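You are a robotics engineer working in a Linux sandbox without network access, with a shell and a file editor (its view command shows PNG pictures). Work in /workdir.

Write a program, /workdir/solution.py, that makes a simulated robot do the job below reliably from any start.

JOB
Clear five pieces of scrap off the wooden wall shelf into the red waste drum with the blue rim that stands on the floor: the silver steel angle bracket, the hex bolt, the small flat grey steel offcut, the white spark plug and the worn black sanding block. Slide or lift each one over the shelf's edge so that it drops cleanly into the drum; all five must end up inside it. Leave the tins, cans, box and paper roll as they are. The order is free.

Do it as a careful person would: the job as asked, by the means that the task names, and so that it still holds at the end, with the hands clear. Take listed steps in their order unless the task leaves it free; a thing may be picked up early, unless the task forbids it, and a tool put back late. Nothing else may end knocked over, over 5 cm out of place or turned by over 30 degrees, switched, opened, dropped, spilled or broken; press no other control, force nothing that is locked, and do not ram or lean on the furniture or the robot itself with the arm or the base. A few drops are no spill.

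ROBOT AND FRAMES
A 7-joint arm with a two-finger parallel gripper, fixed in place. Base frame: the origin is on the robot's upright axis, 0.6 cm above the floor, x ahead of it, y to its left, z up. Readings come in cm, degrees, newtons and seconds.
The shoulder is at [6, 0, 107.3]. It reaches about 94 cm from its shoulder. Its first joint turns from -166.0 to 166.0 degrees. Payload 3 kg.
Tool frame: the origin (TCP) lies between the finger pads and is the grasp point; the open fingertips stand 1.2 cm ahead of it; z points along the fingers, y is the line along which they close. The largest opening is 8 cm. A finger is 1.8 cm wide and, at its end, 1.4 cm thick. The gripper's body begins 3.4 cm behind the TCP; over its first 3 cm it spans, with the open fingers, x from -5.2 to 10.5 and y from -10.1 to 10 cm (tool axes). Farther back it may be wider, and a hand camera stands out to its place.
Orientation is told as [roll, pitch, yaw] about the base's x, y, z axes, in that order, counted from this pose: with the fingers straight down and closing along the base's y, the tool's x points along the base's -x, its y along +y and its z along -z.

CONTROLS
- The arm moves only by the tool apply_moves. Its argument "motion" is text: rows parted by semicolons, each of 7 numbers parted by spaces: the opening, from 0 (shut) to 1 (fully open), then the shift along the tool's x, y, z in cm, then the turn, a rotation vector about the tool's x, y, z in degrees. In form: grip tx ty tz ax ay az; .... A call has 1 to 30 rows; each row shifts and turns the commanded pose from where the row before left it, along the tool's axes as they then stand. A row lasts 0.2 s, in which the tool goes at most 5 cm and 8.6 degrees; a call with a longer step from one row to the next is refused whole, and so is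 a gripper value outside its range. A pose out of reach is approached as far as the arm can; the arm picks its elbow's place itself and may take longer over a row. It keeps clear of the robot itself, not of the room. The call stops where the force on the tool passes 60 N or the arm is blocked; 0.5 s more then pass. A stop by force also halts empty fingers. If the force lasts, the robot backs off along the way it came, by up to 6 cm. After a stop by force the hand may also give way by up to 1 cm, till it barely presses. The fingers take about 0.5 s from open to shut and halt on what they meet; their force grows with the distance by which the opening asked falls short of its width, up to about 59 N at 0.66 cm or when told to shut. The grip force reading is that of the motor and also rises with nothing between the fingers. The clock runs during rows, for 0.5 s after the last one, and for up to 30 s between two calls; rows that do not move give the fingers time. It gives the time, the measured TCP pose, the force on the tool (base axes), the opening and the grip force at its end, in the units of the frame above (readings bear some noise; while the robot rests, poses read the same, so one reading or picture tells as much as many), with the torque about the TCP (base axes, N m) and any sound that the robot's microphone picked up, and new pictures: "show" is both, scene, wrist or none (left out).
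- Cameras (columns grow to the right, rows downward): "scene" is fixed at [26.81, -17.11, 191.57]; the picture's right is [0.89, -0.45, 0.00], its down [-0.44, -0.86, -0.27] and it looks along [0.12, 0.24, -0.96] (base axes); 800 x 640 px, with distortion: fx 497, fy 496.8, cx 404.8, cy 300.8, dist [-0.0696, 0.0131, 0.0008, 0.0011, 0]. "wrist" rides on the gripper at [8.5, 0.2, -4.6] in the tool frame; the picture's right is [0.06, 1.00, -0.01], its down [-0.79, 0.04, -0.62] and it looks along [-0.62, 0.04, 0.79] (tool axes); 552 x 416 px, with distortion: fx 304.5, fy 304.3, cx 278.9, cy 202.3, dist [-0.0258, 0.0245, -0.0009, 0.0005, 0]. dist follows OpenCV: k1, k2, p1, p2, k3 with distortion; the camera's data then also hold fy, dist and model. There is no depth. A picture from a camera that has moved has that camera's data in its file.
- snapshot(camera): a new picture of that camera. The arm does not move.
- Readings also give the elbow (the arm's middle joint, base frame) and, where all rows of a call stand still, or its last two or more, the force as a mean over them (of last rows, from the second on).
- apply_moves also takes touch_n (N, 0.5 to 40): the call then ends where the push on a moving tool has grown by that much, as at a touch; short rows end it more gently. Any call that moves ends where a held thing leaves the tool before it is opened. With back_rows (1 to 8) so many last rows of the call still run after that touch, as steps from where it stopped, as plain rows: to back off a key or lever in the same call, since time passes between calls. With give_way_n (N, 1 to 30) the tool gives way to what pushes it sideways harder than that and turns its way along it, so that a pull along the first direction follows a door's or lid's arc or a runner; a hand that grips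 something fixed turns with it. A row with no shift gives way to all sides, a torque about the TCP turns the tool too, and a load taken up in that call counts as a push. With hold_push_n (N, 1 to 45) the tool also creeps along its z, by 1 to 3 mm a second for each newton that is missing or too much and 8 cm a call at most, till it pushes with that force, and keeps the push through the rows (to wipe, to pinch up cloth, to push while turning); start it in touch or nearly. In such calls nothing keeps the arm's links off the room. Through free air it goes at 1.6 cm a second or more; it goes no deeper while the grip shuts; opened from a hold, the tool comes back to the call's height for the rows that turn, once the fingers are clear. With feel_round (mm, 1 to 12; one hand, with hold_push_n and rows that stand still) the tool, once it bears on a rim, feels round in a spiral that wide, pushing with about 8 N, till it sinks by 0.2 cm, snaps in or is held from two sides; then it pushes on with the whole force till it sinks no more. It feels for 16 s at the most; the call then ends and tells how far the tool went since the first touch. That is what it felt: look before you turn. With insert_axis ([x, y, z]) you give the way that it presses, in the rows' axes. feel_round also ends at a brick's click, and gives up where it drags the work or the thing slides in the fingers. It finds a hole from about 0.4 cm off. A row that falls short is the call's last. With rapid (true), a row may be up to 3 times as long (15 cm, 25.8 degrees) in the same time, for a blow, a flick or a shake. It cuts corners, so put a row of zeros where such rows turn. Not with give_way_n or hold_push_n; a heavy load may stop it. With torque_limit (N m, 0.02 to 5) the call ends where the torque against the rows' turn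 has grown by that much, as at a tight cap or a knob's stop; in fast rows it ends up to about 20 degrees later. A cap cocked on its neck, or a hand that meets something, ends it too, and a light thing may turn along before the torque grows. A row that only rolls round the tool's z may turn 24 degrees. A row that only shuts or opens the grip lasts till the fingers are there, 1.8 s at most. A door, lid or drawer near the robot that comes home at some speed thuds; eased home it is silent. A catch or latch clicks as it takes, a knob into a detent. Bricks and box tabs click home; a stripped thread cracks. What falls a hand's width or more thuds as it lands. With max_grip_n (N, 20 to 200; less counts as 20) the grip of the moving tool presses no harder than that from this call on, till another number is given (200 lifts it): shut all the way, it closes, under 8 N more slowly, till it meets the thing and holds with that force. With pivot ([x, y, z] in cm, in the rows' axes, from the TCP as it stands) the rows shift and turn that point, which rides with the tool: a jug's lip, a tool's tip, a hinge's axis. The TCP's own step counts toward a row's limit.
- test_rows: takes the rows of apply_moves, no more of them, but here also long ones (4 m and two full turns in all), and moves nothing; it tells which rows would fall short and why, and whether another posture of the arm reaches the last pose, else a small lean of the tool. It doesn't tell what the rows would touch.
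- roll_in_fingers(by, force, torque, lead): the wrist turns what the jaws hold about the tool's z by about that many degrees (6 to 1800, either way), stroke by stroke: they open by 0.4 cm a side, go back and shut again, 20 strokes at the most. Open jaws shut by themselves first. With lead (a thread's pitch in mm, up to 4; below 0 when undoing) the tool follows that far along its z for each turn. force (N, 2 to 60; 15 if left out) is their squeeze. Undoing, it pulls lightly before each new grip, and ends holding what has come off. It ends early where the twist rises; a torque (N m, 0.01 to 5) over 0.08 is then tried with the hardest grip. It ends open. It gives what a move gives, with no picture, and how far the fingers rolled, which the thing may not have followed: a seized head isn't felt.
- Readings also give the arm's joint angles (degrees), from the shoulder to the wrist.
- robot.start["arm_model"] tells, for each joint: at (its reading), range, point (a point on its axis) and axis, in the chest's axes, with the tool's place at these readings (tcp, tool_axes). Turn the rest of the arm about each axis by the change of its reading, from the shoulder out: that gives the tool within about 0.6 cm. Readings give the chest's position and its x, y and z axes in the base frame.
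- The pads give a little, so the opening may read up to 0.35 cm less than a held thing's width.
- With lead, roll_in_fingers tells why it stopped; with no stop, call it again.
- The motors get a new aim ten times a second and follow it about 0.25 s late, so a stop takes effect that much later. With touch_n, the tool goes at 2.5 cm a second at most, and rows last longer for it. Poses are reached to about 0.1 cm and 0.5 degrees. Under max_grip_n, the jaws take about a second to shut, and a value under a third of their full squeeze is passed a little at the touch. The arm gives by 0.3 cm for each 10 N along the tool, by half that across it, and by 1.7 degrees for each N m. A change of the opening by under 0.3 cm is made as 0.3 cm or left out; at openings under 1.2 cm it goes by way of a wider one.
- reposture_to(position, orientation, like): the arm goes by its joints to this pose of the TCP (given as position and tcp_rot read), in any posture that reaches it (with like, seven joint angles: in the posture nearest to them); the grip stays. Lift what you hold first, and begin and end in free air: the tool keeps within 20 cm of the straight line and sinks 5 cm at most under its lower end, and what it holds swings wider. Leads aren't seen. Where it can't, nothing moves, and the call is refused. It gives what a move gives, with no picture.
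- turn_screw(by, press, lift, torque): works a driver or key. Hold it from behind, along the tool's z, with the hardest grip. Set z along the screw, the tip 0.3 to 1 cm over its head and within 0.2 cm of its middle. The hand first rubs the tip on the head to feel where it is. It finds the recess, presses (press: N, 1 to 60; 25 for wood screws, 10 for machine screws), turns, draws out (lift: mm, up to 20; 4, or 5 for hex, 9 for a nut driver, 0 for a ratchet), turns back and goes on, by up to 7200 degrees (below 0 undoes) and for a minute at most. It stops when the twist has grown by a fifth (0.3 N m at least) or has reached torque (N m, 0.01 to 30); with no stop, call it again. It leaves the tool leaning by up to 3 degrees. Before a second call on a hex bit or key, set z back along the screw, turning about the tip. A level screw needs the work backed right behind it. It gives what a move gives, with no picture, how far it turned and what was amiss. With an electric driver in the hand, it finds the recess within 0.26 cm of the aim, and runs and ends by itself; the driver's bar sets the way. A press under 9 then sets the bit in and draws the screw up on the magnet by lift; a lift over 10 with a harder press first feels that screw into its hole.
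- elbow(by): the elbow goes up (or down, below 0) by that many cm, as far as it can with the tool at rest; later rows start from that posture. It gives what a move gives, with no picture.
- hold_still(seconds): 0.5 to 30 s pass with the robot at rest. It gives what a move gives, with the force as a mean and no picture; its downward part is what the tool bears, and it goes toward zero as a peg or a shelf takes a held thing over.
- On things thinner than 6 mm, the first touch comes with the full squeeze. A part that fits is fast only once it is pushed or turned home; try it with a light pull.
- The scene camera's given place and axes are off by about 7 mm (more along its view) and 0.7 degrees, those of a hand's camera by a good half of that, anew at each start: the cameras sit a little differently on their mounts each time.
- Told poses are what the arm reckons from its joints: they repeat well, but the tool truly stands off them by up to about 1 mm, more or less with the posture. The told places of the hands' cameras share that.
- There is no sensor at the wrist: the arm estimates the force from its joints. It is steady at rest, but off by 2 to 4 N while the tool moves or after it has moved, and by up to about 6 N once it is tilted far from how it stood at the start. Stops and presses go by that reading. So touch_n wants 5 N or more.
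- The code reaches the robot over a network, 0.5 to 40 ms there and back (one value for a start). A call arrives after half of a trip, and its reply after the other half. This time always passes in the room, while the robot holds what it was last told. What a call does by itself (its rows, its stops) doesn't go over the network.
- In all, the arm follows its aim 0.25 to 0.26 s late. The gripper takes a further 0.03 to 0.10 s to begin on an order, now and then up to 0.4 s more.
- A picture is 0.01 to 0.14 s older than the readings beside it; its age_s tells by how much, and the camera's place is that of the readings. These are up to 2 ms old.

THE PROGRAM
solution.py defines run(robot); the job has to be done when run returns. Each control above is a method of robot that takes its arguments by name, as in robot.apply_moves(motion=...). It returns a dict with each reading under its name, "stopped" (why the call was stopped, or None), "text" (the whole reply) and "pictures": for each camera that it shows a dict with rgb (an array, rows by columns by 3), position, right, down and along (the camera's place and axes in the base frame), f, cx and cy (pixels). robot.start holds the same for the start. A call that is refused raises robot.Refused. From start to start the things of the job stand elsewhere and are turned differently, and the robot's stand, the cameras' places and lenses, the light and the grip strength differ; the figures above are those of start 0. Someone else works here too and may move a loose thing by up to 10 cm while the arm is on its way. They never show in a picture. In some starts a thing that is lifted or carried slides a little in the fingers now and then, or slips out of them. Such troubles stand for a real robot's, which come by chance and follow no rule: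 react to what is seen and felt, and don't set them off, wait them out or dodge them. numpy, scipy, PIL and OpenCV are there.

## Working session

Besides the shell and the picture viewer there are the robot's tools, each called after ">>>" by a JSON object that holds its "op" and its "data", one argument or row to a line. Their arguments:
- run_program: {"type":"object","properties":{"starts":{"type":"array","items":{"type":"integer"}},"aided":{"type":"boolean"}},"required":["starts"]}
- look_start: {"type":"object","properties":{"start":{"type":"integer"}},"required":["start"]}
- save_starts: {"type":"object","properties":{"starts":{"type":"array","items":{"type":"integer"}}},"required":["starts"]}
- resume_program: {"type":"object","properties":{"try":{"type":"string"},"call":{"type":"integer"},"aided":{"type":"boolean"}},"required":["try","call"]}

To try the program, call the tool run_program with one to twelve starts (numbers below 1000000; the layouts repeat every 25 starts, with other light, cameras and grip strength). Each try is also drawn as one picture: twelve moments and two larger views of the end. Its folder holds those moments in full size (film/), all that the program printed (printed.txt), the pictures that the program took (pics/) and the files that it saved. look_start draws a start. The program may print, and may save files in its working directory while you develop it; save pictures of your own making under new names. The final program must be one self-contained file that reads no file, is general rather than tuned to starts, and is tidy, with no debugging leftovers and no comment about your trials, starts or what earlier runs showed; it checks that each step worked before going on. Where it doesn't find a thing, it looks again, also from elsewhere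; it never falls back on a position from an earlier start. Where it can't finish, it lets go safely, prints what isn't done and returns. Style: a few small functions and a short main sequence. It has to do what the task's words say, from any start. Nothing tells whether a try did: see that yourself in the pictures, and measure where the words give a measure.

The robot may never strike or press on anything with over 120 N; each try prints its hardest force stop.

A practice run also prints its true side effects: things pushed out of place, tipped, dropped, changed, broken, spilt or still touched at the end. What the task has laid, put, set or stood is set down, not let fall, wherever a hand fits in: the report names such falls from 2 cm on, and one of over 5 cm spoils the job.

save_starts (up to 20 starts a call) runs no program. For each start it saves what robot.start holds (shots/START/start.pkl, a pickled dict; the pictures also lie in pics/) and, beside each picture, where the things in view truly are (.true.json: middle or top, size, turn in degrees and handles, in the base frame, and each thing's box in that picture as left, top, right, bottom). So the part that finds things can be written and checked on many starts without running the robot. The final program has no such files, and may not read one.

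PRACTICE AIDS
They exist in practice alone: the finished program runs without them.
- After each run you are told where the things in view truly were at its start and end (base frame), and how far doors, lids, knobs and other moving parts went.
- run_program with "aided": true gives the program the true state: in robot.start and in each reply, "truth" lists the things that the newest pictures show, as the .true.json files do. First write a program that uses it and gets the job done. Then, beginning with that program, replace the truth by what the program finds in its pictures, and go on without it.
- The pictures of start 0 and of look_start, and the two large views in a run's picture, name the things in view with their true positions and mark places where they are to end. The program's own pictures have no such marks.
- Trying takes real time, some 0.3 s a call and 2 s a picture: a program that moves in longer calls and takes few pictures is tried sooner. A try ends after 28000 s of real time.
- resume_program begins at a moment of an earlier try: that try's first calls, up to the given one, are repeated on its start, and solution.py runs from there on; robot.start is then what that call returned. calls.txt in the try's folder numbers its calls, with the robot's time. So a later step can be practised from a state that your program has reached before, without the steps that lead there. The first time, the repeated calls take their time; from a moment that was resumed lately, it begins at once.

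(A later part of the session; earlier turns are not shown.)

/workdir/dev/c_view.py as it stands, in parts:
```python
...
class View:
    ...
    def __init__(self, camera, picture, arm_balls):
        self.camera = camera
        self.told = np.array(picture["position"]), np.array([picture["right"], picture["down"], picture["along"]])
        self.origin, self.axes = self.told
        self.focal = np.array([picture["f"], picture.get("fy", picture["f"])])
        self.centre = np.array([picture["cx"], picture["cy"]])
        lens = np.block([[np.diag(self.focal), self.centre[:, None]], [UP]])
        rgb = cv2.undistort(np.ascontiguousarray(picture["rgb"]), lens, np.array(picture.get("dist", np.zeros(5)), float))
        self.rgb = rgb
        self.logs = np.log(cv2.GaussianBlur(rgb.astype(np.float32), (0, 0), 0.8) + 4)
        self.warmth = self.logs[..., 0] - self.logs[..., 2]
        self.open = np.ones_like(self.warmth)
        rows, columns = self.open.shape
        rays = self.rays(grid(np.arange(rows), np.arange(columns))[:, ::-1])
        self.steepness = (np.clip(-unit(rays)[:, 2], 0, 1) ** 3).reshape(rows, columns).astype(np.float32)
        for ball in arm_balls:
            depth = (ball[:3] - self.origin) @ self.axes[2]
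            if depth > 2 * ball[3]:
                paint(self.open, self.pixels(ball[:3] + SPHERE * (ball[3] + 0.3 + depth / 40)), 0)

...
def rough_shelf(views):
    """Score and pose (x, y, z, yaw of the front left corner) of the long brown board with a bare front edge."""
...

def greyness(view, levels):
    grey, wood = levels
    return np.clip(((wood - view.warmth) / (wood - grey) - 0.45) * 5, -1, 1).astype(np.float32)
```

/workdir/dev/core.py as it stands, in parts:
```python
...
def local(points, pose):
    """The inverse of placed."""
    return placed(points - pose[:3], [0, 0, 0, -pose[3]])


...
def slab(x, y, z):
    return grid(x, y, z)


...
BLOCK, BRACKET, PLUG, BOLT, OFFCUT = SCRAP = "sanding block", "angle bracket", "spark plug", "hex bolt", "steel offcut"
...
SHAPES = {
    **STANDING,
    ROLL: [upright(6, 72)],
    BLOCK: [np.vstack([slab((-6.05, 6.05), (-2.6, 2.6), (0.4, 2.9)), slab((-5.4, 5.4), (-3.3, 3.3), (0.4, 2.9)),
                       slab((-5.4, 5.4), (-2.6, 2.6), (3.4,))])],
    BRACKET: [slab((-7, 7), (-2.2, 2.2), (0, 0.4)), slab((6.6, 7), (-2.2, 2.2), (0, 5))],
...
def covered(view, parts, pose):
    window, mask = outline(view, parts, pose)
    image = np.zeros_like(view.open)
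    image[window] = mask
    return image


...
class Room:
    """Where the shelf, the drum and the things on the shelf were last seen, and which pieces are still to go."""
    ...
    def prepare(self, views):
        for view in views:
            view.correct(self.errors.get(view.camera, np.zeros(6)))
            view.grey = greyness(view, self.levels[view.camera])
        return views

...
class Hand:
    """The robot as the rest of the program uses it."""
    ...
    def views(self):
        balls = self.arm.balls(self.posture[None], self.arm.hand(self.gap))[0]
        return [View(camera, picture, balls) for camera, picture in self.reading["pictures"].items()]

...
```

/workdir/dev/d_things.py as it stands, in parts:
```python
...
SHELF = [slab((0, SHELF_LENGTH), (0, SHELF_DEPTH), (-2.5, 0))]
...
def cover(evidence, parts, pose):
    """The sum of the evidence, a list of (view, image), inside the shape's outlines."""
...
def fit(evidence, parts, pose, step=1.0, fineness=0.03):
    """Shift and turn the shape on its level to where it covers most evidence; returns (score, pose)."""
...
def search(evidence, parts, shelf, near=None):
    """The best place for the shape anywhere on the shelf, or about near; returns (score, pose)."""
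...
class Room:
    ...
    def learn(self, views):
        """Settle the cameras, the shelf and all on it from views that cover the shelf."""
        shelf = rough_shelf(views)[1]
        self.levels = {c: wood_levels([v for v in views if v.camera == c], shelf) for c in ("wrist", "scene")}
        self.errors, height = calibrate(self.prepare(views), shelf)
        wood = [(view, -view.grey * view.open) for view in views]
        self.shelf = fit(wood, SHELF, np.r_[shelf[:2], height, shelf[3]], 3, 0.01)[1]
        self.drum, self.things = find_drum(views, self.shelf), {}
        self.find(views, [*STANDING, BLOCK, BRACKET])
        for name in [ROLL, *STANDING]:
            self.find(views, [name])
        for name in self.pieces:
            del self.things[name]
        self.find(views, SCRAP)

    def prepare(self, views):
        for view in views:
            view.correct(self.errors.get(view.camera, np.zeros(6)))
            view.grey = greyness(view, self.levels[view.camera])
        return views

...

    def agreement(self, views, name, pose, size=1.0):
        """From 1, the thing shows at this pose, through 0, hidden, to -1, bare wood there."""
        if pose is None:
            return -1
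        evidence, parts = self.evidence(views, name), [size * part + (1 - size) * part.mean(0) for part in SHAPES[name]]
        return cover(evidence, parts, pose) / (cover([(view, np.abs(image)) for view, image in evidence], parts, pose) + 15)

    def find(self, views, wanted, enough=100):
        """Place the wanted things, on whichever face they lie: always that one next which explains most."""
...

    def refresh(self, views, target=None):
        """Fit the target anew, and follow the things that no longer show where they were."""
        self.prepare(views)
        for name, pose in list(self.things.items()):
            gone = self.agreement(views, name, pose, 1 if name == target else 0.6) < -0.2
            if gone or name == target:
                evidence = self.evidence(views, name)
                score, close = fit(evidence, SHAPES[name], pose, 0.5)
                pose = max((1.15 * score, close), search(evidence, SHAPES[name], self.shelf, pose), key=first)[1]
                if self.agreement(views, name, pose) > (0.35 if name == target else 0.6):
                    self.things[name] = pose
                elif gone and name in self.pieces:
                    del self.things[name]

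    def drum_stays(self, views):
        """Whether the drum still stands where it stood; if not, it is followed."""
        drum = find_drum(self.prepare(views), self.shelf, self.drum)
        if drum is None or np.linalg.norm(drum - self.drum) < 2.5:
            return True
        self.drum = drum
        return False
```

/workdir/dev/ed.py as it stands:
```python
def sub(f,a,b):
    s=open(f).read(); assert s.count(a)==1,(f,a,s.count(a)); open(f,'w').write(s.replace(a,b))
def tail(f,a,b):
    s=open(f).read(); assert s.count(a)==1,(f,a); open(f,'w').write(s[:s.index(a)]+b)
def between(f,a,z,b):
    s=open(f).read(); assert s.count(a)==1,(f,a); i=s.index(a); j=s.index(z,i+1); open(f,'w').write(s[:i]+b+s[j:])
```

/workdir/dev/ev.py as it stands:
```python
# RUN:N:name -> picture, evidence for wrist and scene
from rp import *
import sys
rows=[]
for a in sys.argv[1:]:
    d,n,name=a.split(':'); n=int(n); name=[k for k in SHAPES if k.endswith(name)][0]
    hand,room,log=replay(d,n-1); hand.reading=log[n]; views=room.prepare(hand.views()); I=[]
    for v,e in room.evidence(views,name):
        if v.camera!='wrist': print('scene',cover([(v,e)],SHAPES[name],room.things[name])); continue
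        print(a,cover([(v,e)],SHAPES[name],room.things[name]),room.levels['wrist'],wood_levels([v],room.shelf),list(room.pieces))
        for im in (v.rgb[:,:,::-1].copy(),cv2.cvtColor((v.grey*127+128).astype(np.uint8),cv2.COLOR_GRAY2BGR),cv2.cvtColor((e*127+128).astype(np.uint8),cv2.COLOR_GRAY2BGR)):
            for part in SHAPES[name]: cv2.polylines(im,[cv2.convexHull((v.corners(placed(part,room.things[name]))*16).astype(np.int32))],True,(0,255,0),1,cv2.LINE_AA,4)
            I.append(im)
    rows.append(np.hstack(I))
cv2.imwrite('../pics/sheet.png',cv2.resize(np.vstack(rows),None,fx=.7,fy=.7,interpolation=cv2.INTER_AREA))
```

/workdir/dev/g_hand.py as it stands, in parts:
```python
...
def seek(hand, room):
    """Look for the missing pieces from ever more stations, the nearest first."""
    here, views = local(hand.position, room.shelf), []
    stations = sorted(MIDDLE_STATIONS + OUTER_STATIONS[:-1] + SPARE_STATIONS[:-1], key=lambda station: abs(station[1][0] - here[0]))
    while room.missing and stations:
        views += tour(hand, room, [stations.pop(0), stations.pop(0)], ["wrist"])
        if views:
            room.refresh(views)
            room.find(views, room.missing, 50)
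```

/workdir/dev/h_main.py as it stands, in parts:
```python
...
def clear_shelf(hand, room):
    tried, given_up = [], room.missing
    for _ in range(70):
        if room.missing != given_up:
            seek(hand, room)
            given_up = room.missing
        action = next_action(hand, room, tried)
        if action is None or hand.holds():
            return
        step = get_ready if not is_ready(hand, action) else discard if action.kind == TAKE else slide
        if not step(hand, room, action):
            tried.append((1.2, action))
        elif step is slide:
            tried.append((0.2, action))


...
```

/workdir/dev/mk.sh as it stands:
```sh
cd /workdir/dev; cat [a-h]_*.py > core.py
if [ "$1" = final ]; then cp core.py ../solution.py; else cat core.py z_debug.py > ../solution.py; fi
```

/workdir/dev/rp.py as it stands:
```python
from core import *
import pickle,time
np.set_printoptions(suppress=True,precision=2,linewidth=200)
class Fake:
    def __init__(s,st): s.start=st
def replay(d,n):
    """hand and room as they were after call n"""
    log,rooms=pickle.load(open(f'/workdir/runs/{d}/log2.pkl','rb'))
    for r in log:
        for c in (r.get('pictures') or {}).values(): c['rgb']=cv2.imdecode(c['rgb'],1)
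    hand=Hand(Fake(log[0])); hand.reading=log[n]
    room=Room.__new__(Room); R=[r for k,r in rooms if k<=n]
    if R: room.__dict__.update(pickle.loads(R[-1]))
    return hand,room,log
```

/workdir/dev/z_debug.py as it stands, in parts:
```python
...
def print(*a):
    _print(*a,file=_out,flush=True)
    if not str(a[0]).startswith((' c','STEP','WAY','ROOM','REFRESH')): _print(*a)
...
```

```bash
cd /workdir/dev && cat > t19.py <<'E'
from rp import *
import sys
rows=[]
for a in sys.argv[1:]:
    d,n=a.split(':'); n=int(n)
    hand,room,log=replay(d,n-1); hand.reading=log[n]; views=room.prepare(hand.views())
    v=[v for v in views if v.camera=='wrist'][0]
    g,w=room.levels['wrist']
    lin=np.exp(2.2*(v.logs-np.log(259)))
    ex=lin[...,0]-lin[...,2]*np.exp(2.2*g)
    ref=np.median(ex[v.grey<-.9])
    im=[v.rgb[:,:,::-1],cv2.applyColorMap(np.clip((v.warmth-g)/(w-g)*200+20,0,255).astype(np.uint8),cv2.COLORMAP_JET),cv2.applyColorMap(np.clip(ex/ref*200+20,0,255).astype(np.uint8),cv2.COLORMAP_JET)]
    rows.append(np.hstack(im))
cv2.imwrite('../pics/sheet.png',cv2.resize(np.vstack(rows),None,fx=.8,fy=.8,interpolation=cv2.INTER_AREA))
E
python t19.py 025_start2:148 025_start17:30 025_start16:95 025_start16:203
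```

```text
(no output)
```

View /workdir/pics/sheet.png

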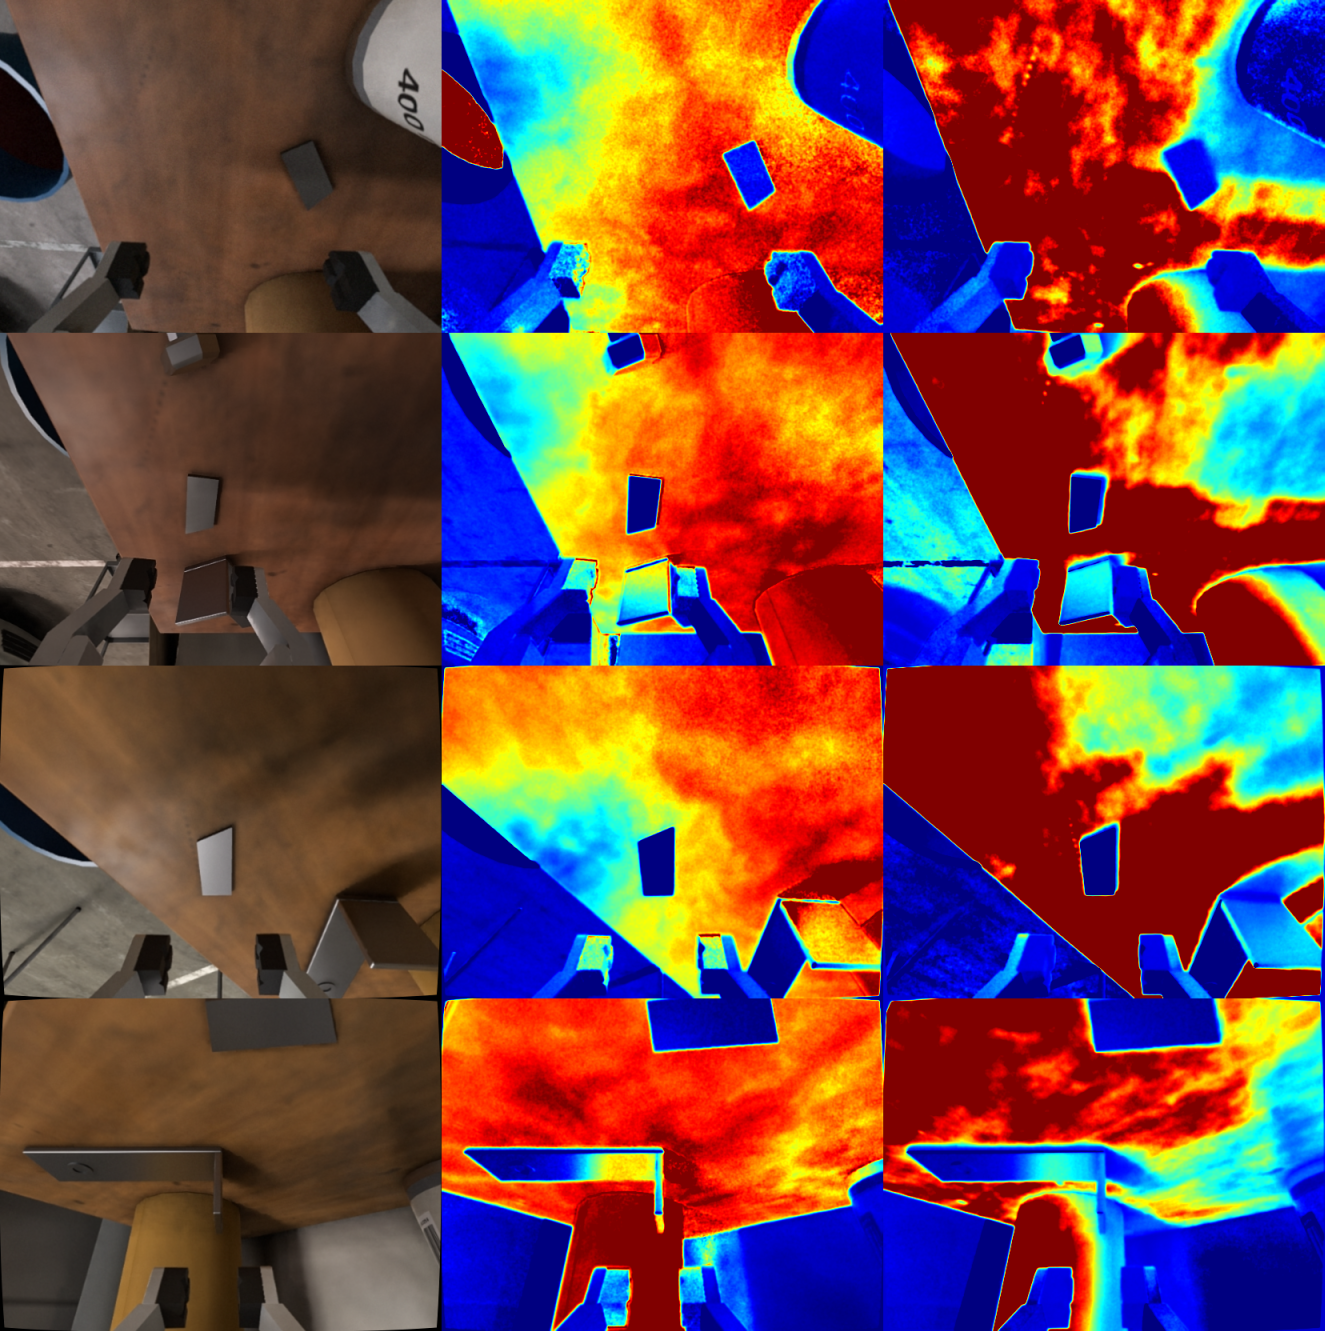

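```bash
cd /workdir/dev && cat > ds.py <<'E'
# dataset of (run, n, hand, room_before, room_after, truth) for every picture-taking call after the survey
from rp import *
import glob,os
NM={'steel bracket':BRACKET,'hex bolt':BOLT,'steel offcut':OFFCUT,'spark plug':PLUG,'sanding block':BLOCK}
def mkroom(b):
    room=Room.__new__(Room); room.__dict__.update(pickle.loads(b)); return room
def load(d):
    log,rooms=pickle.load(open(f'/workdir/runs/{d}/log2.pkl','rb'))
    for r in log:
        for c in (r.get('pictures') or {}).values(): c['rgb']=cv2.imdecode(c['rgb'],1)
    return log,rooms
def cases(pattern):
    for f in sorted(glob.glob(f'/workdir/runs/{pattern}/log2.pkl')):
        d=f.split('/')[3]; log,rooms=load(d); hand=Hand(Fake(log[0])); T={}
        steps={}; n=0; tgt=None
        for l in open(f'/workdir/runs/{d}/debug.txt'):
            if l.startswith(' c'): n=int(l.split()[0][1:])
            if l.startswith('STEP'): tgt=next((p for p in SCRAP if p in l),None)
            if l.startswith('REFRESH t'): steps[n]=tgt
        for n,r in enumerate(log):
            for t in r.get('truth') or []: T[NM.get(t['name'],t['name'])]=t
            if r.get('pictures') and n:
                hand.reading=r
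                before=[b for k,b in rooms if k<n]; after=[b for k,b in rooms if k>=n]
                yield d,n,hand,(mkroom(before[-1]) if before else None),mkroom(after[0] if after else before[-1]),dict(T),steps.get(n)
E
cat > t20.py <<'E'
from ds import *
H={k:np.zeros((100,100)) for k in ['wood',*SCRAP]}
ref={}
for d,n,hand,before,room,T,tgt in cases('02[345]*'):
    if before is not None and tgt is None: continue
    v=[v for v in room.prepare(hand.views()) if v.camera=='wrist']
    if not v: continue
    v=v[0]
    onshelf=[p for p in SCRAP if p in T and T[p]['centre'][2]>80]
    if any(p not in room.things or np.linalg.norm(room.things[p][:2]-T[p]['centre'][:2])>1.2 for p in onshelf if p in getattr(room,'left',room.things)): continue
    masks={k:covered(v,SHAPES[k],p) for k,p in room.things.items()}
    allm=sum(masks.values())
    top=covered(v,[slab((1,130),(1,32),(0,))],room.shelf)
    wood=(top>.99)&(cv2.dilate(allm+1-v.open,np.ones((25,25)))==0); wood[:12]=wood[-12:]=False; wood[:,:12]=wood[:,-12:]=False
    if wood.sum()<3000: continue
    g,w=room.levels['wrist']; y=(v.warmth-g)/(w-g)
    ref.setdefault(d,[]).append((n,round(float(np.percentile(v.logs[...,0][wood],75)),2)))
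    x=v.logs[...,2]-(np.percentile(v.logs[...,0][wood],75)-w)
    def add(k,m): H[k]+=np.histogram2d(y[m],x[m],100,[(-.5,1.5),(-1.5,2)],weights=v.steepness[m])[0]/max(m.sum(),300)
    add('wood',wood)
    for k in SCRAP:
        if k in masks: add(k,(cv2.erode(masks[k]*v.open,np.ones((5,5)))>.99)&(allm<1.01))
pickle.dump(H,open('H.pkl','wb'))
for d in list(ref)[:6]: print(d,ref[d])
I=[]
for k,h in H.items():
    im=cv2.applyColorMap(cv2.resize(np.clip((np.log10(h/h.max()+1e-9)+4)/4*255,0,255).astype(np.uint8)[::-1],(400,400),interpolation=cv2.INTER_NEAREST),cv2.COLORMAP_JET)
    for yy in (0,.25,.55,1): cv2.line(im,(0,int(400-(yy+.5)*200)),(400,int(400-(yy+.5)*200)),(255,255,255),1)
    for xx in (-1,0,1): cv2.line(im,(int((xx+1.5)/3.5*400),0),(int((xx+1.5)/3.5*400),400),(255,255,255),1)
    cv2.putText(im,k,(5,20),0,.6,(255,255,255),2); I.append(im)
cv2.imwrite('../pics/sheet.png',np.vstack([np.hstack(I[:3]),np.hstack(I[3:])]))
E
time python t20.py
```

```text
023_start12 [(5, 4.66), (8, 4.77), (11, 4.51), (15, 4.36), (20, 4.72), (24, 4.72), (27, 4.7), (29, 4.63), (43, 4.77), (57, 4.8), (64, 4.66), (71, 4.4), (86, 4.76)]
023_start3 [(5, 4.62), (8, 4.81), (11, 4.33), (14, 4.42), (18, 4.71), (22, 4.79), (27, 4.74), (42, 4.66), (57, 4.67), (66, 4.71), (82, 4.85), (91, 4.73), (93, 4.79), (111, 3.98), (120, 4.05), (122, 4.09)]
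023_start5 [(4, 4.3), (7, 4.4), (10, 4.22), (14, 4.2), (18, 4.46), (22, 4.54), (27, 4.53), (47, 4.18), (66, 4.44), (85, 4.45), (102, 4.52)]
023_start8 [(4, 4.78), (7, 4.8), (10, 4.54), (14, 4.6), (18, 4.81), (22, 4.77), (27, 4.82), (46, 4.3), (65, 4.72), (82, 4.77), (98, 4.79), (107, 4.75), (110, 4.81)]
024_start0 [(1, 4.69), (3, 4.66), (6, 4.72), (9, 4.56), (13, 4.46), (17, 4.71), (21, 4.72), (27, 4.65), (45, 4.68), (89, 4.49), (94, 4.43), (115, 4.66), (125, 4.74), (128, 4.78), (138, 4.82), (142, 4.77)]
024_start1 [(1, 4.37), (3, 4.51), (6, 4.64), (9, 4.24), (13, 4.29), (17, 4.61), (21, 4.69), (27, 4.65), (47, 4.16), (65, 4.52), (84, 4.56), (102, 4.54), (112, 4.64), (116, 4.51)]
real	0m32.479s
user	0m57.126s
sys	0m1.523s
```

View /workdir/pics/sheet.png

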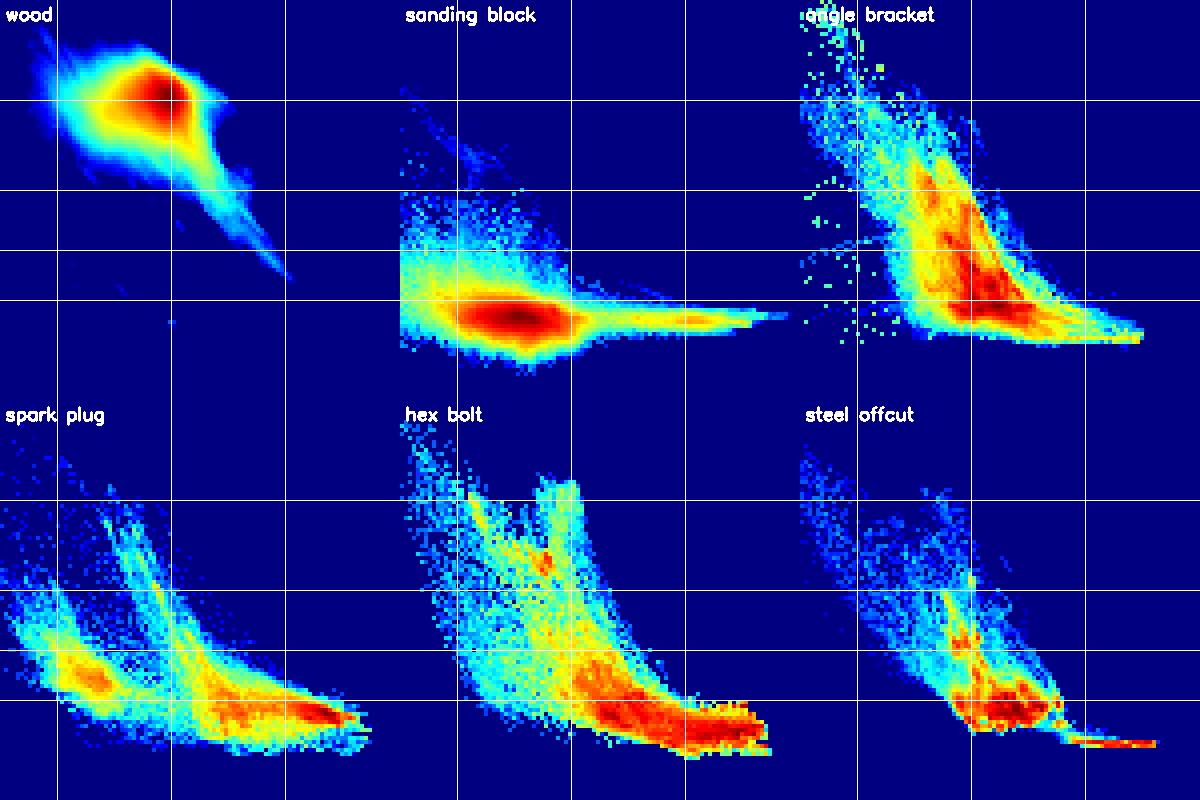

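```bash
cd /workdir/dev && cp -r /workdir/dev /workdir/dev_backup_025 2>/dev/null; python - <<'E'
from ed import *
tail('c_view.py','def greyness(view, levels):','''def greyness(view, levels, board):
    """From -1, wood, to 1, a grey thing. Glare pales the wood, so what is brighter than the board has to be greyer."""
    grey, wood = levels
    tint = (view.warmth - grey) / (wood - grey)
    reds = view.logs[..., 0][(tint > 0.7) & (board > 0)]
    brighter = view.logs[..., 2] + wood - np.percentile(reds, 75) if len(reds) > 500 else 0
    return np.clip(2.75 * (1 - tint / np.interp(brighter, (0.1, 0.8), (0.55, 0.17))), -1, 1).astype(np.float32)


''')
sub('c_view.py','''        rgb = cv2.undistort(np.ascontiguousarray(picture["rgb"]), lens, np.array(picture.get("dist", np.zeros(5)), float))
''','''        rgb, frame = (cv2.undistort(image, lens, np.array(picture.get("dist", np.zeros(5)), float))
                      for image in (np.ascontiguousarray(picture["rgb"]), np.ones(picture["rgb"].shape[:2], np.float32)))
''')
sub('c_view.py','self.open = np.ones_like(self.warmth)','self.open = cv2.erode(np.floor(frame + 0.01), np.ones((3, 3)))')
sub('d_things.py','''        shelf = rough_shelf(views)[1]
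        self.levels''','''        shelf = self.shelf = rough_shelf(views)[1]
        self.levels''')
sub('d_things.py','greyness(view, self.levels[view.camera])','greyness(view, self.levels[view.camera], covered(view, SHELF, self.shelf))')
between('d_things.py','    def refresh(self','    def drum_stays','''    def gone(self, views, name):
        return self.agreement(views, name, self.things[name], 0.6) < -0.2

    def follow(self, views, name):
        """Fit the thing anew where it was, or nearby if it fits clearly better there; False if it shows at neither place."""
        evidence, parts, pose = self.evidence(views, name), SHAPES[name], self.things[name]
        score, here = fit(evidence, parts, pose, 0.5)
        rival, there = search(evidence, parts, self.shelf, pose)
        if rival > 1.15 * score:
            overlaps = np.linalg.norm((there - here)[:2]) < np.ptp(np.vstack(parts)[:, 0]) / 2
            if overlaps or self.agreement(views, name, there) > max(0.6, self.agreement(views, name, here) + 0.4):
                here = there
        shows = self.agreement(views, name, here) > 0.3
        if shows:
            self.things[name] = here
        return shows

    def refresh(self, views, target=None):
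        """Follow the target, and the standing things that no longer show where they were."""
        self.prepare(views)
        for name in set(self.things) - set(self.pieces):
            if self.gone(views, name):
                self.follow(views, name)
        if target and not self.follow(views, target) and self.gone(views, target):
            del self.things[target]

    def recover(self, views):
        """Find the pieces that are missing or no longer show where they were."""
        self.refresh(views)
        for name in [name for name in self.pieces if self.gone(views, name)]:
            del self.things[name]
        self.find(views, self.missing, 50)

''')
sub('g_hand.py','''            room.refresh(views)
            room.find(views, room.missing, 50)
''','''            room.recover(views)
''')
sub('h_main.py','''        if not step(hand, room, action):
            tried.append((1.2, action))
        elif step is slide:
            tried.append((0.2, action))
''','''        tried.append((0.1 if step(hand, room, action) else 1.2, action))
''')
E
sh mk.sh
cat > t21.py <<'E'
# refresh regression: start from the true previous place of the target
from ds import *
import sys
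E=[]
for d,n,hand,room,after,T,tgt in cases(sys.argv[1]):
    if room is None or tgt is None or 'scene' not in hand.reading['pictures'] or tgt not in room.things: continue
    views=hand.views(); was=dict(room.things); true=np.array(T[tgt]['centre'][:2])
    e0=np.linalg.norm(was[tgt][:2]-true)
    room.refresh(views,tgt)
    moved=[k for k in was if k!=tgt and np.abs(room.things[k]-was[k]).max()>0]
    if tgt not in room.things: print(d,n,tgt,'GONE e0 %.1f'%e0); continue
    e=np.linalg.norm(room.things[tgt][:2]-true); a=room.agreement(views,tgt,room.things[tgt]); E.append((e,a))
    if e>.55 or a<.5 or moved or e0>2: print(d,n,tgt,'e0 %.1f e %.2f agree %.2f'%(e0,e,a),moved)
print(len(E),np.median(E,0))
E
python t21.py '02[345]*'
```

```text
023_start12 64 spark plug e0 2.4 e 0.35 agree 0.97 []
023_start3 66 steel offcut e0 6.5 e 0.11 agree 0.98 []
023_start3 91 spark plug e0 10.1 e 0.17 agree 0.85 []
023_start3 120 sanding block e0 5.4 e 0.13 agree 0.99 []
023_start5 85 hex bolt e0 0.1 e 0.63 agree 0.87 []Traceback (most recent call last):
  File "/workdir/dev/t21.py", line 9, in <module>
    room.refresh(views,tgt)
    ~~~~~~~~~~~~^^^^^^^^^^^
  File "/workdir/dev/core.py", line 557, in refresh
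    self.follow(views, name)
    ~~~~~~~~~~~^^^^^^^^^^^^^
  File "/workdir/dev/core.py", line 544, in follow
    overlaps = np.linalg.norm((there - here)[:2]) < np.ptp(np.vstack(parts)[:, 0]) / 2
                               ~~~~~~^~~~~~
TypeError: unsupported operand type(s) for -: 'NoneType' and 'float'
```

```bash
cd /workdir/dev && python - <<'E'
from ed import *
sub('d_things.py','if rival > 1.15 * score:','if rival > 1.15 * max(score, 0):')
sub('d_things.py','shows = self.agreement(views, name, here) > 0.3','shows = self.agreement(views, name, here) > (0.3 if name in self.pieces else 0.6)')
sub('t21.py',"    room.refresh(views,tgt)\n","    room.prepare(views); g=[(k,round(cover(room.evidence(views,k),[.6*p+.4*p.mean(0) for p in SHAPES[k]],was[k]))) for k in was if k not in room.pieces and room.gone(views,k)]\n    if g: print(d,n,'standing gone',g)\n    room.refresh(views,tgt)\n")
E
sh mk.sh; python t21.py '02[345]*'
```

```text
023_start12 64 spark plug e0 2.4 e 0.35 agree 0.97 []
023_start3 66 steel offcut e0 6.5 e 0.11 agree 0.98 []
023_start3 91 spark plug e0 10.1 e 0.17 agree 0.85 []
023_start3 120 sanding block e0 5.4 e 0.13 agree 0.99 []
023_start5 85 hex bolt e0 0.1 e 0.63 agree 0.87 []
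024_start0 45 standing gone [('can 3', -7)]
024_start0 64 sanding block e0 8.6 e 2.59 agree 0.92 []
024_start0 89 sanding block e0 2.6 e 0.20 agree 0.99 []
024_start0 125 spark plug e0 1.4 e 0.56 agree 0.67 []
024_start0 138 spark plug e0 9.7 e 0.25 agree 0.86 []
024_start0 142 standing gone [('can 3', -21)]
024_start0 142 spark plug e0 0.2 e 0.26 agree 0.70 ['can 3']
024_start1 65 hex bolt e0 0.4 e 0.58 agree 0.77 []
024_start1 112 angle bracket e0 15.2 e 0.42 agree 0.98 []
024_start14 88 hex bolt e0 0.2 e 0.22 agree 0.05 []
024_start14 128 steel offcut e0 10.2 e 0.30 agree 0.75 []
024_start6 51 hex bolt e0 0.3 e 0.41 agree 0.50 []
024_start6 123 sanding block e0 10.0 e 0.16 agree 0.94 []
024_start9 98 angle bracket e0 9.7 e 0.30 agree 0.98 []
024_start9 136 sanding block e0 3.7 e 0.69 agree 0.87 []
025_start11 90 hex bolt e0 0.0 e 0.01 agree -0.09 []
025_start13 154 steel offcut e0 15.0 e 0.21 agree 0.82 []
025_start15 49 hex bolt e0 0.2 e 0.68 agree 0.74 []
025_start16 59 hex bolt e0 0.1 e 0.07 agree -0.06 []
025_start16 98 steel offcut e0 4.0 e 0.53 agree 0.83 []
025_start16 105 steel offcut e0 5.2 e 0.28 agree 0.99 []
025_start16 112 steel offcut e0 4.2 e 0.49 agree 0.84 []
025_start16 119 steel offcut e0 4.6 e 0.21 agree 0.99 []
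025_start16 127 steel offcut e0 5.1 e 0.29 agree 0.99 []
025_start16 135 angle bracket GONE e0 16.8
025_start16 147 steel offcut e0 4.1 e 0.53 agree 0.84 []
025_start16 154 steel offcut e0 5.1 e 0.24 agree 0.99 []
025_start16 162 angle bracket e0 19.5 e 2.10 agree 0.84 []
025_start16 166 angle bracket e0 2.1 e 0.26 agree 0.77 []
025_start16 203 angle bracket e0 0.1 e 18.69 agree 1.00 []
025_start16 206 angle bracket GONE e0 18.7
025_start16 218 angle bracket GONE e0 18.7
025_start16 229 angle bracket GONE e0 18.7
025_start16 240 angle bracket GONE e0 18.7
025_start16 252 angle bracket GONE e0 18.7
025_start16 263 angle bracket GONE e0 18.7
025_start16 275 angle bracket GONE e0 18.7
025_start16 286 angle bracket GONE e0 18.6
025_start16 298 angle bracket GONE e0 18.7
025_start16 325 steel offcut e0 12.1 e 0.09 agree 0.98 []
025_start16 333 steel offcut e0 4.7 e 0.23 agree 0.99 []
025_start16 341 steel offcut e0 4.7 e 0.19 agree 0.99 []
025_start16 349 steel offcut e0 5.4 e 7.80 agree 0.62 []
025_start16 357 steel offcut e0 5.2 e 4.97 agree 0.90 []
025_start16 364 steel offcut e0 7.7 e 0.31 agree 0.90 []
025_start17 27 steel offcut e0 5.7 e 0.17 agree 0.98 []
025_start17 33 steel offcut GONE e0 9.4
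025_start17 47 steel offcut GONE e0 9.4
025_start17 61 steel offcut GONE e0 9.5
025_start17 74 steel offcut GONE e0 9.4
025_start17 87 steel offcut GONE e0 9.4
025_start17 98 steel offcut GONE e0 9.4
025_start17 111 steel offcut GONE e0 9.4
025_start17 124 steel offcut GONE e0 9.4
025_start17 137 steel offcut GONE e0 9.4
025_start17 150 steel offcut GONE e0 9.4
025_start17 163 steel offcut GONE e0 9.4
025_start17 176 steel offcut GONE e0 9.4
025_start17 189 steel offcut GONE e0 9.5
025_start17 203 steel offcut GONE e0 9.4
025_start17 216 steel offcut GONE e0 9.4
025_start17 229 steel offcut GONE e0 9.4
025_start17 242 steel offcut GONE e0 9.5
025_start17 255 steel offcut GONE e0 9.4
025_start17 268 steel offcut GONE e0 9.5
025_start17 280 steel offcut GONE e0 9.5
025_start17 294 steel offcut GONE e0 9.4
025_start17 306 steel offcut GONE e0 9.4
025_start17 318 steel offcut GONE e0 9.5
025_start17 332 steel offcut GONE e0 9.5
025_start17 345 steel offcut GONE e0 9.4
025_start17 351 steel offcut GONE e0 9.4
025_start17 363 steel offcut GONE e0 9.4
025_start17 376 steel offcut GONE e0 9.4
025_start17 389 steel offcut GONE e0 9.5
025_start17 395 steel offcut GONE e0 9.4
025_start17 408 steel offcut GONE e0 9.5
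025_start17 421 steel offcut GONE e0 9.4
025_start17 432 steel offcut GONE e0 9.4
025_start17 445 steel offcut GONE e0 9.4
025_start2 152 steel offcut GONE e0 15.6
025_start2 166 steel offcut GONE e0 16.3
025_start2 181 steel offcut e0 16.2 e 0.22 agree 0.92 []
025_start2 189 steel offcut e0 16.2 e 0.25 agree 0.91 []
025_start2 197 steel offcut GONE e0 16.2
025_start2 212 steel offcut e0 15.4 e 0.83 agree 0.52 []
025_start2 220 steel offcut GONE e0 15.6
025_start2 233 steel offcut e0 15.3 e 0.70 agree 0.38 []
025_start2 241 steel offcut e0 16.2 e 0.23 agree 0.92 []
025_start2 249 steel offcut e0 15.6 e 1.09 agree 0.46 []
025_start2 257 steel offcut GONE e0 16.1
025_start2 271 steel offcut e0 16.3 e 0.26 agree 0.93 []
025_start2 279 steel offcut e0 16.3 e 0.20 agree 0.91 []
025_start2 287 steel offcut e0 16.3 e 0.30 agree 0.92 []
025_start2 295 steel offcut e0 16.2 e 0.25 agree 0.91 []
025_start2 303 steel offcut e0 16.2 e 0.21 agree 0.93 []
025_start2 313 steel offcut e0 15.5 e 1.23 agree 0.63 []
025_start2 321 steel offcut e0 13.2 e 0.11 agree 0.96 []
025_start2 329 steel offcut GONE e0 16.3
025_start2 343 steel offcut GONE e0 16.3
025_start2 357 steel offcut e0 16.2 e 0.20 agree 0.92 []
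025_start2 365 steel offcut e0 16.2 e 0.23 agree 0.93 []
025_start2 373 steel offcut e0 15.5 e 1.29 agree 0.53 []
025_start2 383 steel offcut e0 16.3 e 0.30 agree 0.92 []
025_start2 392 steel offcut GONE e0 15.1
025_start2 400 steel offcut GONE e0 16.3
025_start2 415 steel offcut GONE e0 15.5
025_start4 53 angle bracket e0 0.1 e 0.24 agree 0.34 []
025_start4 123 steel offcut e0 10.3 e 0.11 agree 0.87 []
025_start7 68 hex bolt e0 0.1 e 0.11 agree 0.16 []
025_start7 107 steel offcut e0 0.1 e 0.13 agree -0.02 []
266 [0.16 0.97]
```

```bash
cd /workdir/dev && python ev.py 024_start14:88:bolt 025_start11:90:bolt 025_start7:68:bolt 025_start7:107:offcut 2>&1 | cut -c1-80
```

```text
scene 0.0
024_start14:88:bolt 10.171182632446289 (np.float32(0.14890875), np.float32(0.779
scene 0.0
025_start11:90:bolt -45.728206634521484 (np.float32(0.17356259), np.float32(0.89
scene 0.0
025_start7:68:bolt 224.99844360351562 (np.float32(0.16814244), np.float32(0.9188
scene 0.0
025_start7:107:offcut -6.976759433746338 (np.float32(0.16814244), np.float32(0.9
```

View /workdir/pics/sheet.png

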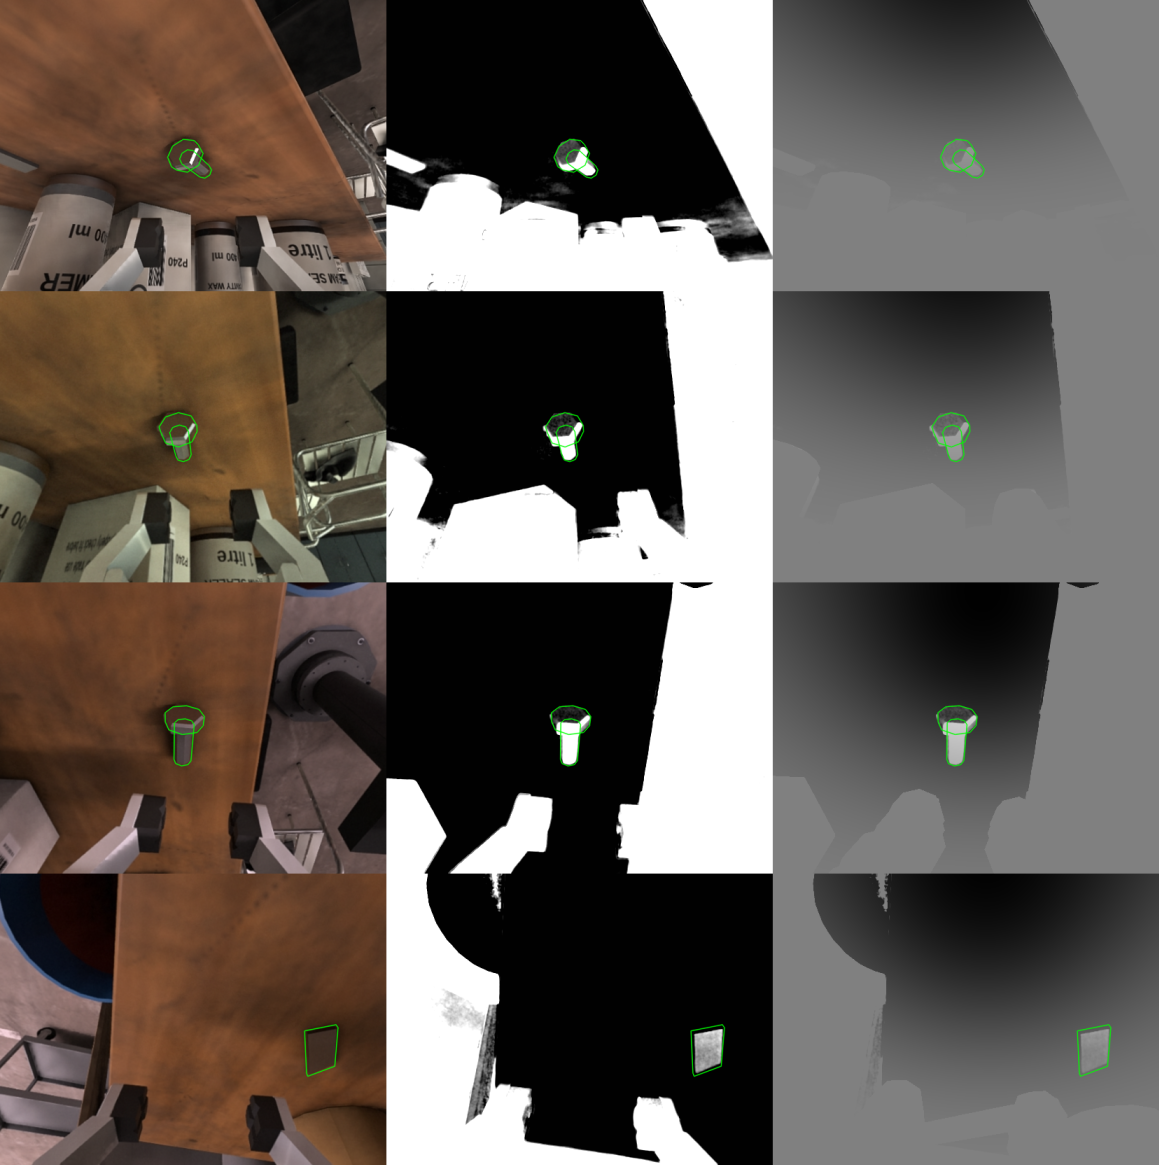

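```bash
cd /workdir/dev && cat > t22.py <<'E'
# compare greyness variants: local fit from a slightly wrong place, against the survey's/true place
from ds import *
import core,sys
def variant(K,S):
  def greyness(view, levels, board):
    grey, wood = levels
    red, tint = view.logs[..., 0], (view.warmth - grey) / (wood - grey)
    plain = ((tint > 0.7) * board * view.open).astype(np.float32)
    brighter = view.logs[..., 2] + wood - np.percentile(red[plain>0], 75) if plain.sum() > 500 else 0
    around = cv2.blur(red*plain,(S,S))/(cv2.blur(plain,(S,S))+1e-4)
    tint = tint - K*(around-red-.1).clip(0)
    return np.clip(2.75 * (1 - tint / np.interp(brighter, (0.1, 0.8), (0.55, 0.17))), -1, 1).astype(np.float32)
  return greyness
V=[(0,61),(.4,61),(.7,61),(.7,101),(1,61)]
R={v:collections.defaultdict(list) for v in V}
for d,n,hand,room,after,T,tgt in cases(sys.argv[1]):
    if room is None or tgt is None or 'scene' not in hand.reading['pictures'] or tgt not in room.things: continue
    true=np.array(T[tgt]['centre'][:2]); pose=room.things[tgt]
    if np.linalg.norm(pose[:2]-true)>.6 or n>150: continue
    views=hand.views()
    for v in V:
        core.greyness=variant(*v); room.prepare(views)
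        p=fit(room.evidence(views,tgt),SHAPES[tgt],pose+[.2,-.2,0,4],.5)[1]
        e=local(np.r_[true,0],p)
        R[v][tgt].append((abs(e[0]),abs(e[1]),abs(p[3]-pose[3]),room.agreement(views,tgt,p),room.agreement(views,tgt,pose,.6)))
for tgt in SCRAP:
    for v in V:
        a=np.array(R[v][tgt]); print(tgt,v,len(a),'mean',a.mean(0),'max',a[:,:3].max(0),'min',a[:,3:].min(0))
E
python t22.py '02[345]*'
```

```text
sanding block (0, 61) 23 mean [0.09 0.09 0.34 0.98 0.99] max [0.2  0.28 1.47] min [0.94 0.97]
sanding block (0.4, 61) 23 mean [0.08 0.1  0.37 0.99 0.99] max [0.17 0.27 1.28] min [0.98 0.97]
sanding block (0.7, 61) 23 mean [0.08 0.1  0.36 0.99 0.99] max [0.19 0.27 1.07] min [0.98 0.97]
sanding block (0.7, 101) 23 mean [0.08 0.11 0.39 0.99 0.99] max [0.19 0.27 1.56] min [0.98 0.97]
sanding block (1, 61) 23 mean [0.09 0.11 0.4  0.99 0.99] max [0.23 0.28 1.5 ] min [0.98 0.97]
angle bracket (0, 61) 24 mean [0.07 0.14 0.27 0.94 0.96] max [0.29 0.44 0.83] min [0.34 0.46]
angle bracket (0.4, 61) 24 mean [0.06 0.12 0.18 0.95 0.97] max [0.29 0.37 0.64] min [0.45 0.53]
angle bracket (0.7, 61) 24 mean [0.06 0.11 0.26 0.96 0.97] max [0.3  0.34 0.86] min [0.53 0.56]
angle bracket (0.7, 101) 24 mean [0.07 0.1  0.31 0.97 0.97] max [0.27 0.33 0.97] min [0.69 0.65]
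angle bracket (1, 61) 24 mean [0.07 0.1  0.36 0.97 0.97] max [0.29 0.32 0.95] min [0.59 0.59]
spark plug (0, 61) 20 mean [0.1  0.13 0.44 0.84 0.94] max [0.27 0.34 1.11] min [0.7  0.84]
spark plug (0.4, 61) 20 mean [0.09 0.13 0.52 0.9  0.94] max [0.25 0.34 1.38] min [0.77 0.85]
spark plug (0.7, 61) 20 mean [0.09 0.14 0.55 0.92 0.95] max [0.19 0.36 2.32] min [0.78 0.85]
spark plug (0.7, 101) 20 mean [0.09 0.15 0.49 0.93 0.95] max [0.19 0.39 1.24] min [0.79 0.85]
spark plug (1, 61) 20 mean [0.1  0.15 0.62 0.93 0.95] max [0.29 0.38 2.88] min [0.8  0.85]
hex bolt (0, 61) 21 mean [0.4  0.1  1.04 0.59 0.77] max [1.01 0.25 3.42] min [-0.01 -0.1 ]
hex bolt (0.4, 61) 21 mean [0.34 0.1  1.43 0.63 0.78] max [1.   0.27 4.05] min [ 0.07 -0.03]
hex bolt (0.7, 61) 21 mean [0.26 0.1  1.6  0.68 0.8 ] max [1.13 0.27 6.1 ] min [0.11 0.02]
hex bolt (0.7, 101) 21 mean [0.19 0.12 2.14 0.74 0.84] max [1.05 0.3  6.11] min [0.17 0.09]
hex bolt (1, 61) 21 mean [0.18 0.13 2.7  0.72 0.81] max [ 1.16  0.28 10.85] min [0.09 0.04]
steel offcut (0, 61) 50 mean [0.13 0.09 0.94 0.9  0.95] max [0.5  0.22 3.22] min [0.17 0.82]
steel offcut (0.4, 61) 50 mean [0.13 0.1  1.07 0.92 0.95] max [0.43 0.22 3.16] min [0.4  0.85]
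steel offcut (0.7, 61) 50 mean [0.13 0.12 1.07 0.94 0.95] max [0.42 0.21 3.03] min [0.55 0.85]
steel offcut (0.7, 101) 50 mean [0.15 0.12 1.2  0.94 0.95] max [0.41 0.22 4.15] min [0.63 0.85]
steel offcut (1, 61) 50 mean [0.16 0.13 1.36 0.95 0.95] max [0.44 0.23 3.47] min [0.65 0.85]
```

```bash
cd /workdir/dev && python - <<'E'
from ed import *
tail('c_view.py','def greyness(view, levels, board):','''def greyness(view, levels, shelf):
    """From -1, wood, to 1, a grey thing. Wood in glare is pale but bright; steel that mirrors it is brown but dark."""
    grey, wood = levels
    red, tint = view.logs[..., 0], (view.warmth - grey) / (wood - grey)
    plain, limit = (tint > 0.7) * covered(view, SHELF, shelf) * view.open, 0.55
    if plain.sum() > 500:
        brighter = view.logs[..., 2] + wood - np.percentile(red[plain > 0], 75)
        limit = np.interp(brighter, (0.1, 0.8), (limit, 0.17))
        patch = [int(4 * view.focal[0] / max(view.origin[2] - shelf[2], 10))] * 2
        darker = cv2.blur(red * plain, patch) / (cv2.blur(plain, patch) + 1e-4) - red
        tint -= 0.7 * (darker - 0.1).clip(0)
    return np.clip(2.75 * (1 - tint / limit), -1, 1).astype(np.float32)


''')
sub('d_things.py','''    def agreement(self, views, name, pose, size=1.0):
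        """From 1, the thing shows at this pose, through 0, hidden, to -1, bare wood there."""''','''    def agreement(self, views, name, pose, size=1.0, doubt=15):
        """From 1, the thing shows at this pose, through 0, hidden, to -1, bare wood there."""''')
sub('d_things.py','parts, pose) + 15)','parts, pose) + doubt)')
sub('d_things.py','self.things[name], 0.6) < -0.2','self.things[name], 0.6, 15 if name in self.pieces else 500) < -0.2')
E
sh mk.sh; (python t12.py 1 2 3 4 5 6 7 8 9 > o1.txt 2>&1 &  python t12.py 0 10 11 12 13 14 15 16 17 25 37 > o2.txt 2>&1; wait); cat o1.txt o2.txt | cut -c1-260
```

```text
Traceback (most recent call last):
  File "/workdir/dev/t12.py", line 27, in <module>
    room=Room(None); t=time.time(); room.learn(views)
                                    ~~~~~~~~~~^^^^^^^
  File "/workdir/dev/core.py", line 485, in learn
    self.errors, height = calibrate(self.prepare(views), shelf)
                                    ~~~~~~~~~~~~^^^^^^^
  File "/workdir/dev/core.py", line 499, in prepare
    view.grey = greyness(view, self.levels[view.camera], covered(view, SHELF, self.shelf))
                ~~~~~~~~^^^^^^^^^^^^^^^^^^^^^^^^^^^^^^^^^^^^^^^^^^^^^^^^^^^^^^^^^^^^^^^^^^
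  File "/workdir/dev/core.py", line 315, in greyness
    plain, limit = (tint > 0.7) * covered(view, SHELF, shelf) * view.open, 0.55
                                  ~~~~~~~^^^^^^^^^^^^^^^^^^^^
  File "/workdir/dev/core.py", line 391, in covered
    window, mask = outline(view, parts, pose)
                   ~~~~~~~^^^^^^^^^^^^^^^^^^^
  File "/workdir/dev/core.py", line 377, in outline
    corners = [view.corners(placed(part, pose)) for part in parts]
                            ~~~~~~^^^^^^^^^^^^
  File "/workdir/dev/core.py", line 35, in placed
    return np.asarray(points) @ np.array([[c, s, 0], [-s, c, 0], [0, 0, 1]]) + pose[:3]
                                ~~~~~~~~^^^^^^^^^^^^^^^^^^^^^^^^^^^^^^^^^^^^
ValueError: setting an array element with a sequence. The requested array has an inhomogeneous shape after 2 dimensions. The detected shape was (3, 3) + inhomogeneous part.
Traceback (most recent call last):
  File "/workdir/dev/t12.py", line 27, in <module>
    room=Room(None); t=time.time(); room.learn(views)
                                    ~~~~~~~~~~^^^^^^^
  File "/workdir/dev/core.py", line 485, in learn
    self.errors, height = calibrate(self.prepare(views), shelf)
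                                    ~~~~~~~~~~~~^^^^^^^
  File "/workdir/dev/core.py", line 499, in prepare
    view.grey = greyness(view, self.levels[view.camera], covered(view, SHELF, self.shelf))
                ~~~~~~~~^^^^^^^^^^^^^^^^^^^^^^^^^^^^^^^^^^^^^^^^^^^^^^^^^^^^^^^^^^^^^^^^^^
  File "/workdir/dev/core.py", line 315, in greyness
    plain, limit = (tint > 0.7) * covered(view, SHELF, shelf) * view.open, 0.55
                                  ~~~~~~~^^^^^^^^^^^^^^^^^^^^
  File "/workdir/dev/core.py", line 391, in covered
    window, mask = outline(view, parts, pose)
                   ~~~~~~~^^^^^^^^^^^^^^^^^^^
  File "/workdir/dev/core.py", line 377, in outline
    corners = [view.corners(placed(part, pose)) for part in parts]
                            ~~~~~~^^^^^^^^^^^^
  File "/workdir/dev/core.py", line 35, in placed
    return np.asarray(points) @ np.array([[c, s, 0], [-s, c, 0], [0, 0, 1]]) + pose[:3]
                                ~~~~~~~~^^^^^^^^^^^^^^^^^^^^^^^^^^^^^^^^^^^^
ValueError: setting an array element with a sequence. The requested array has an inhomogeneous shape after 2 dimensions. The detected shape was (3, 3) + inhomogeneous part.
```

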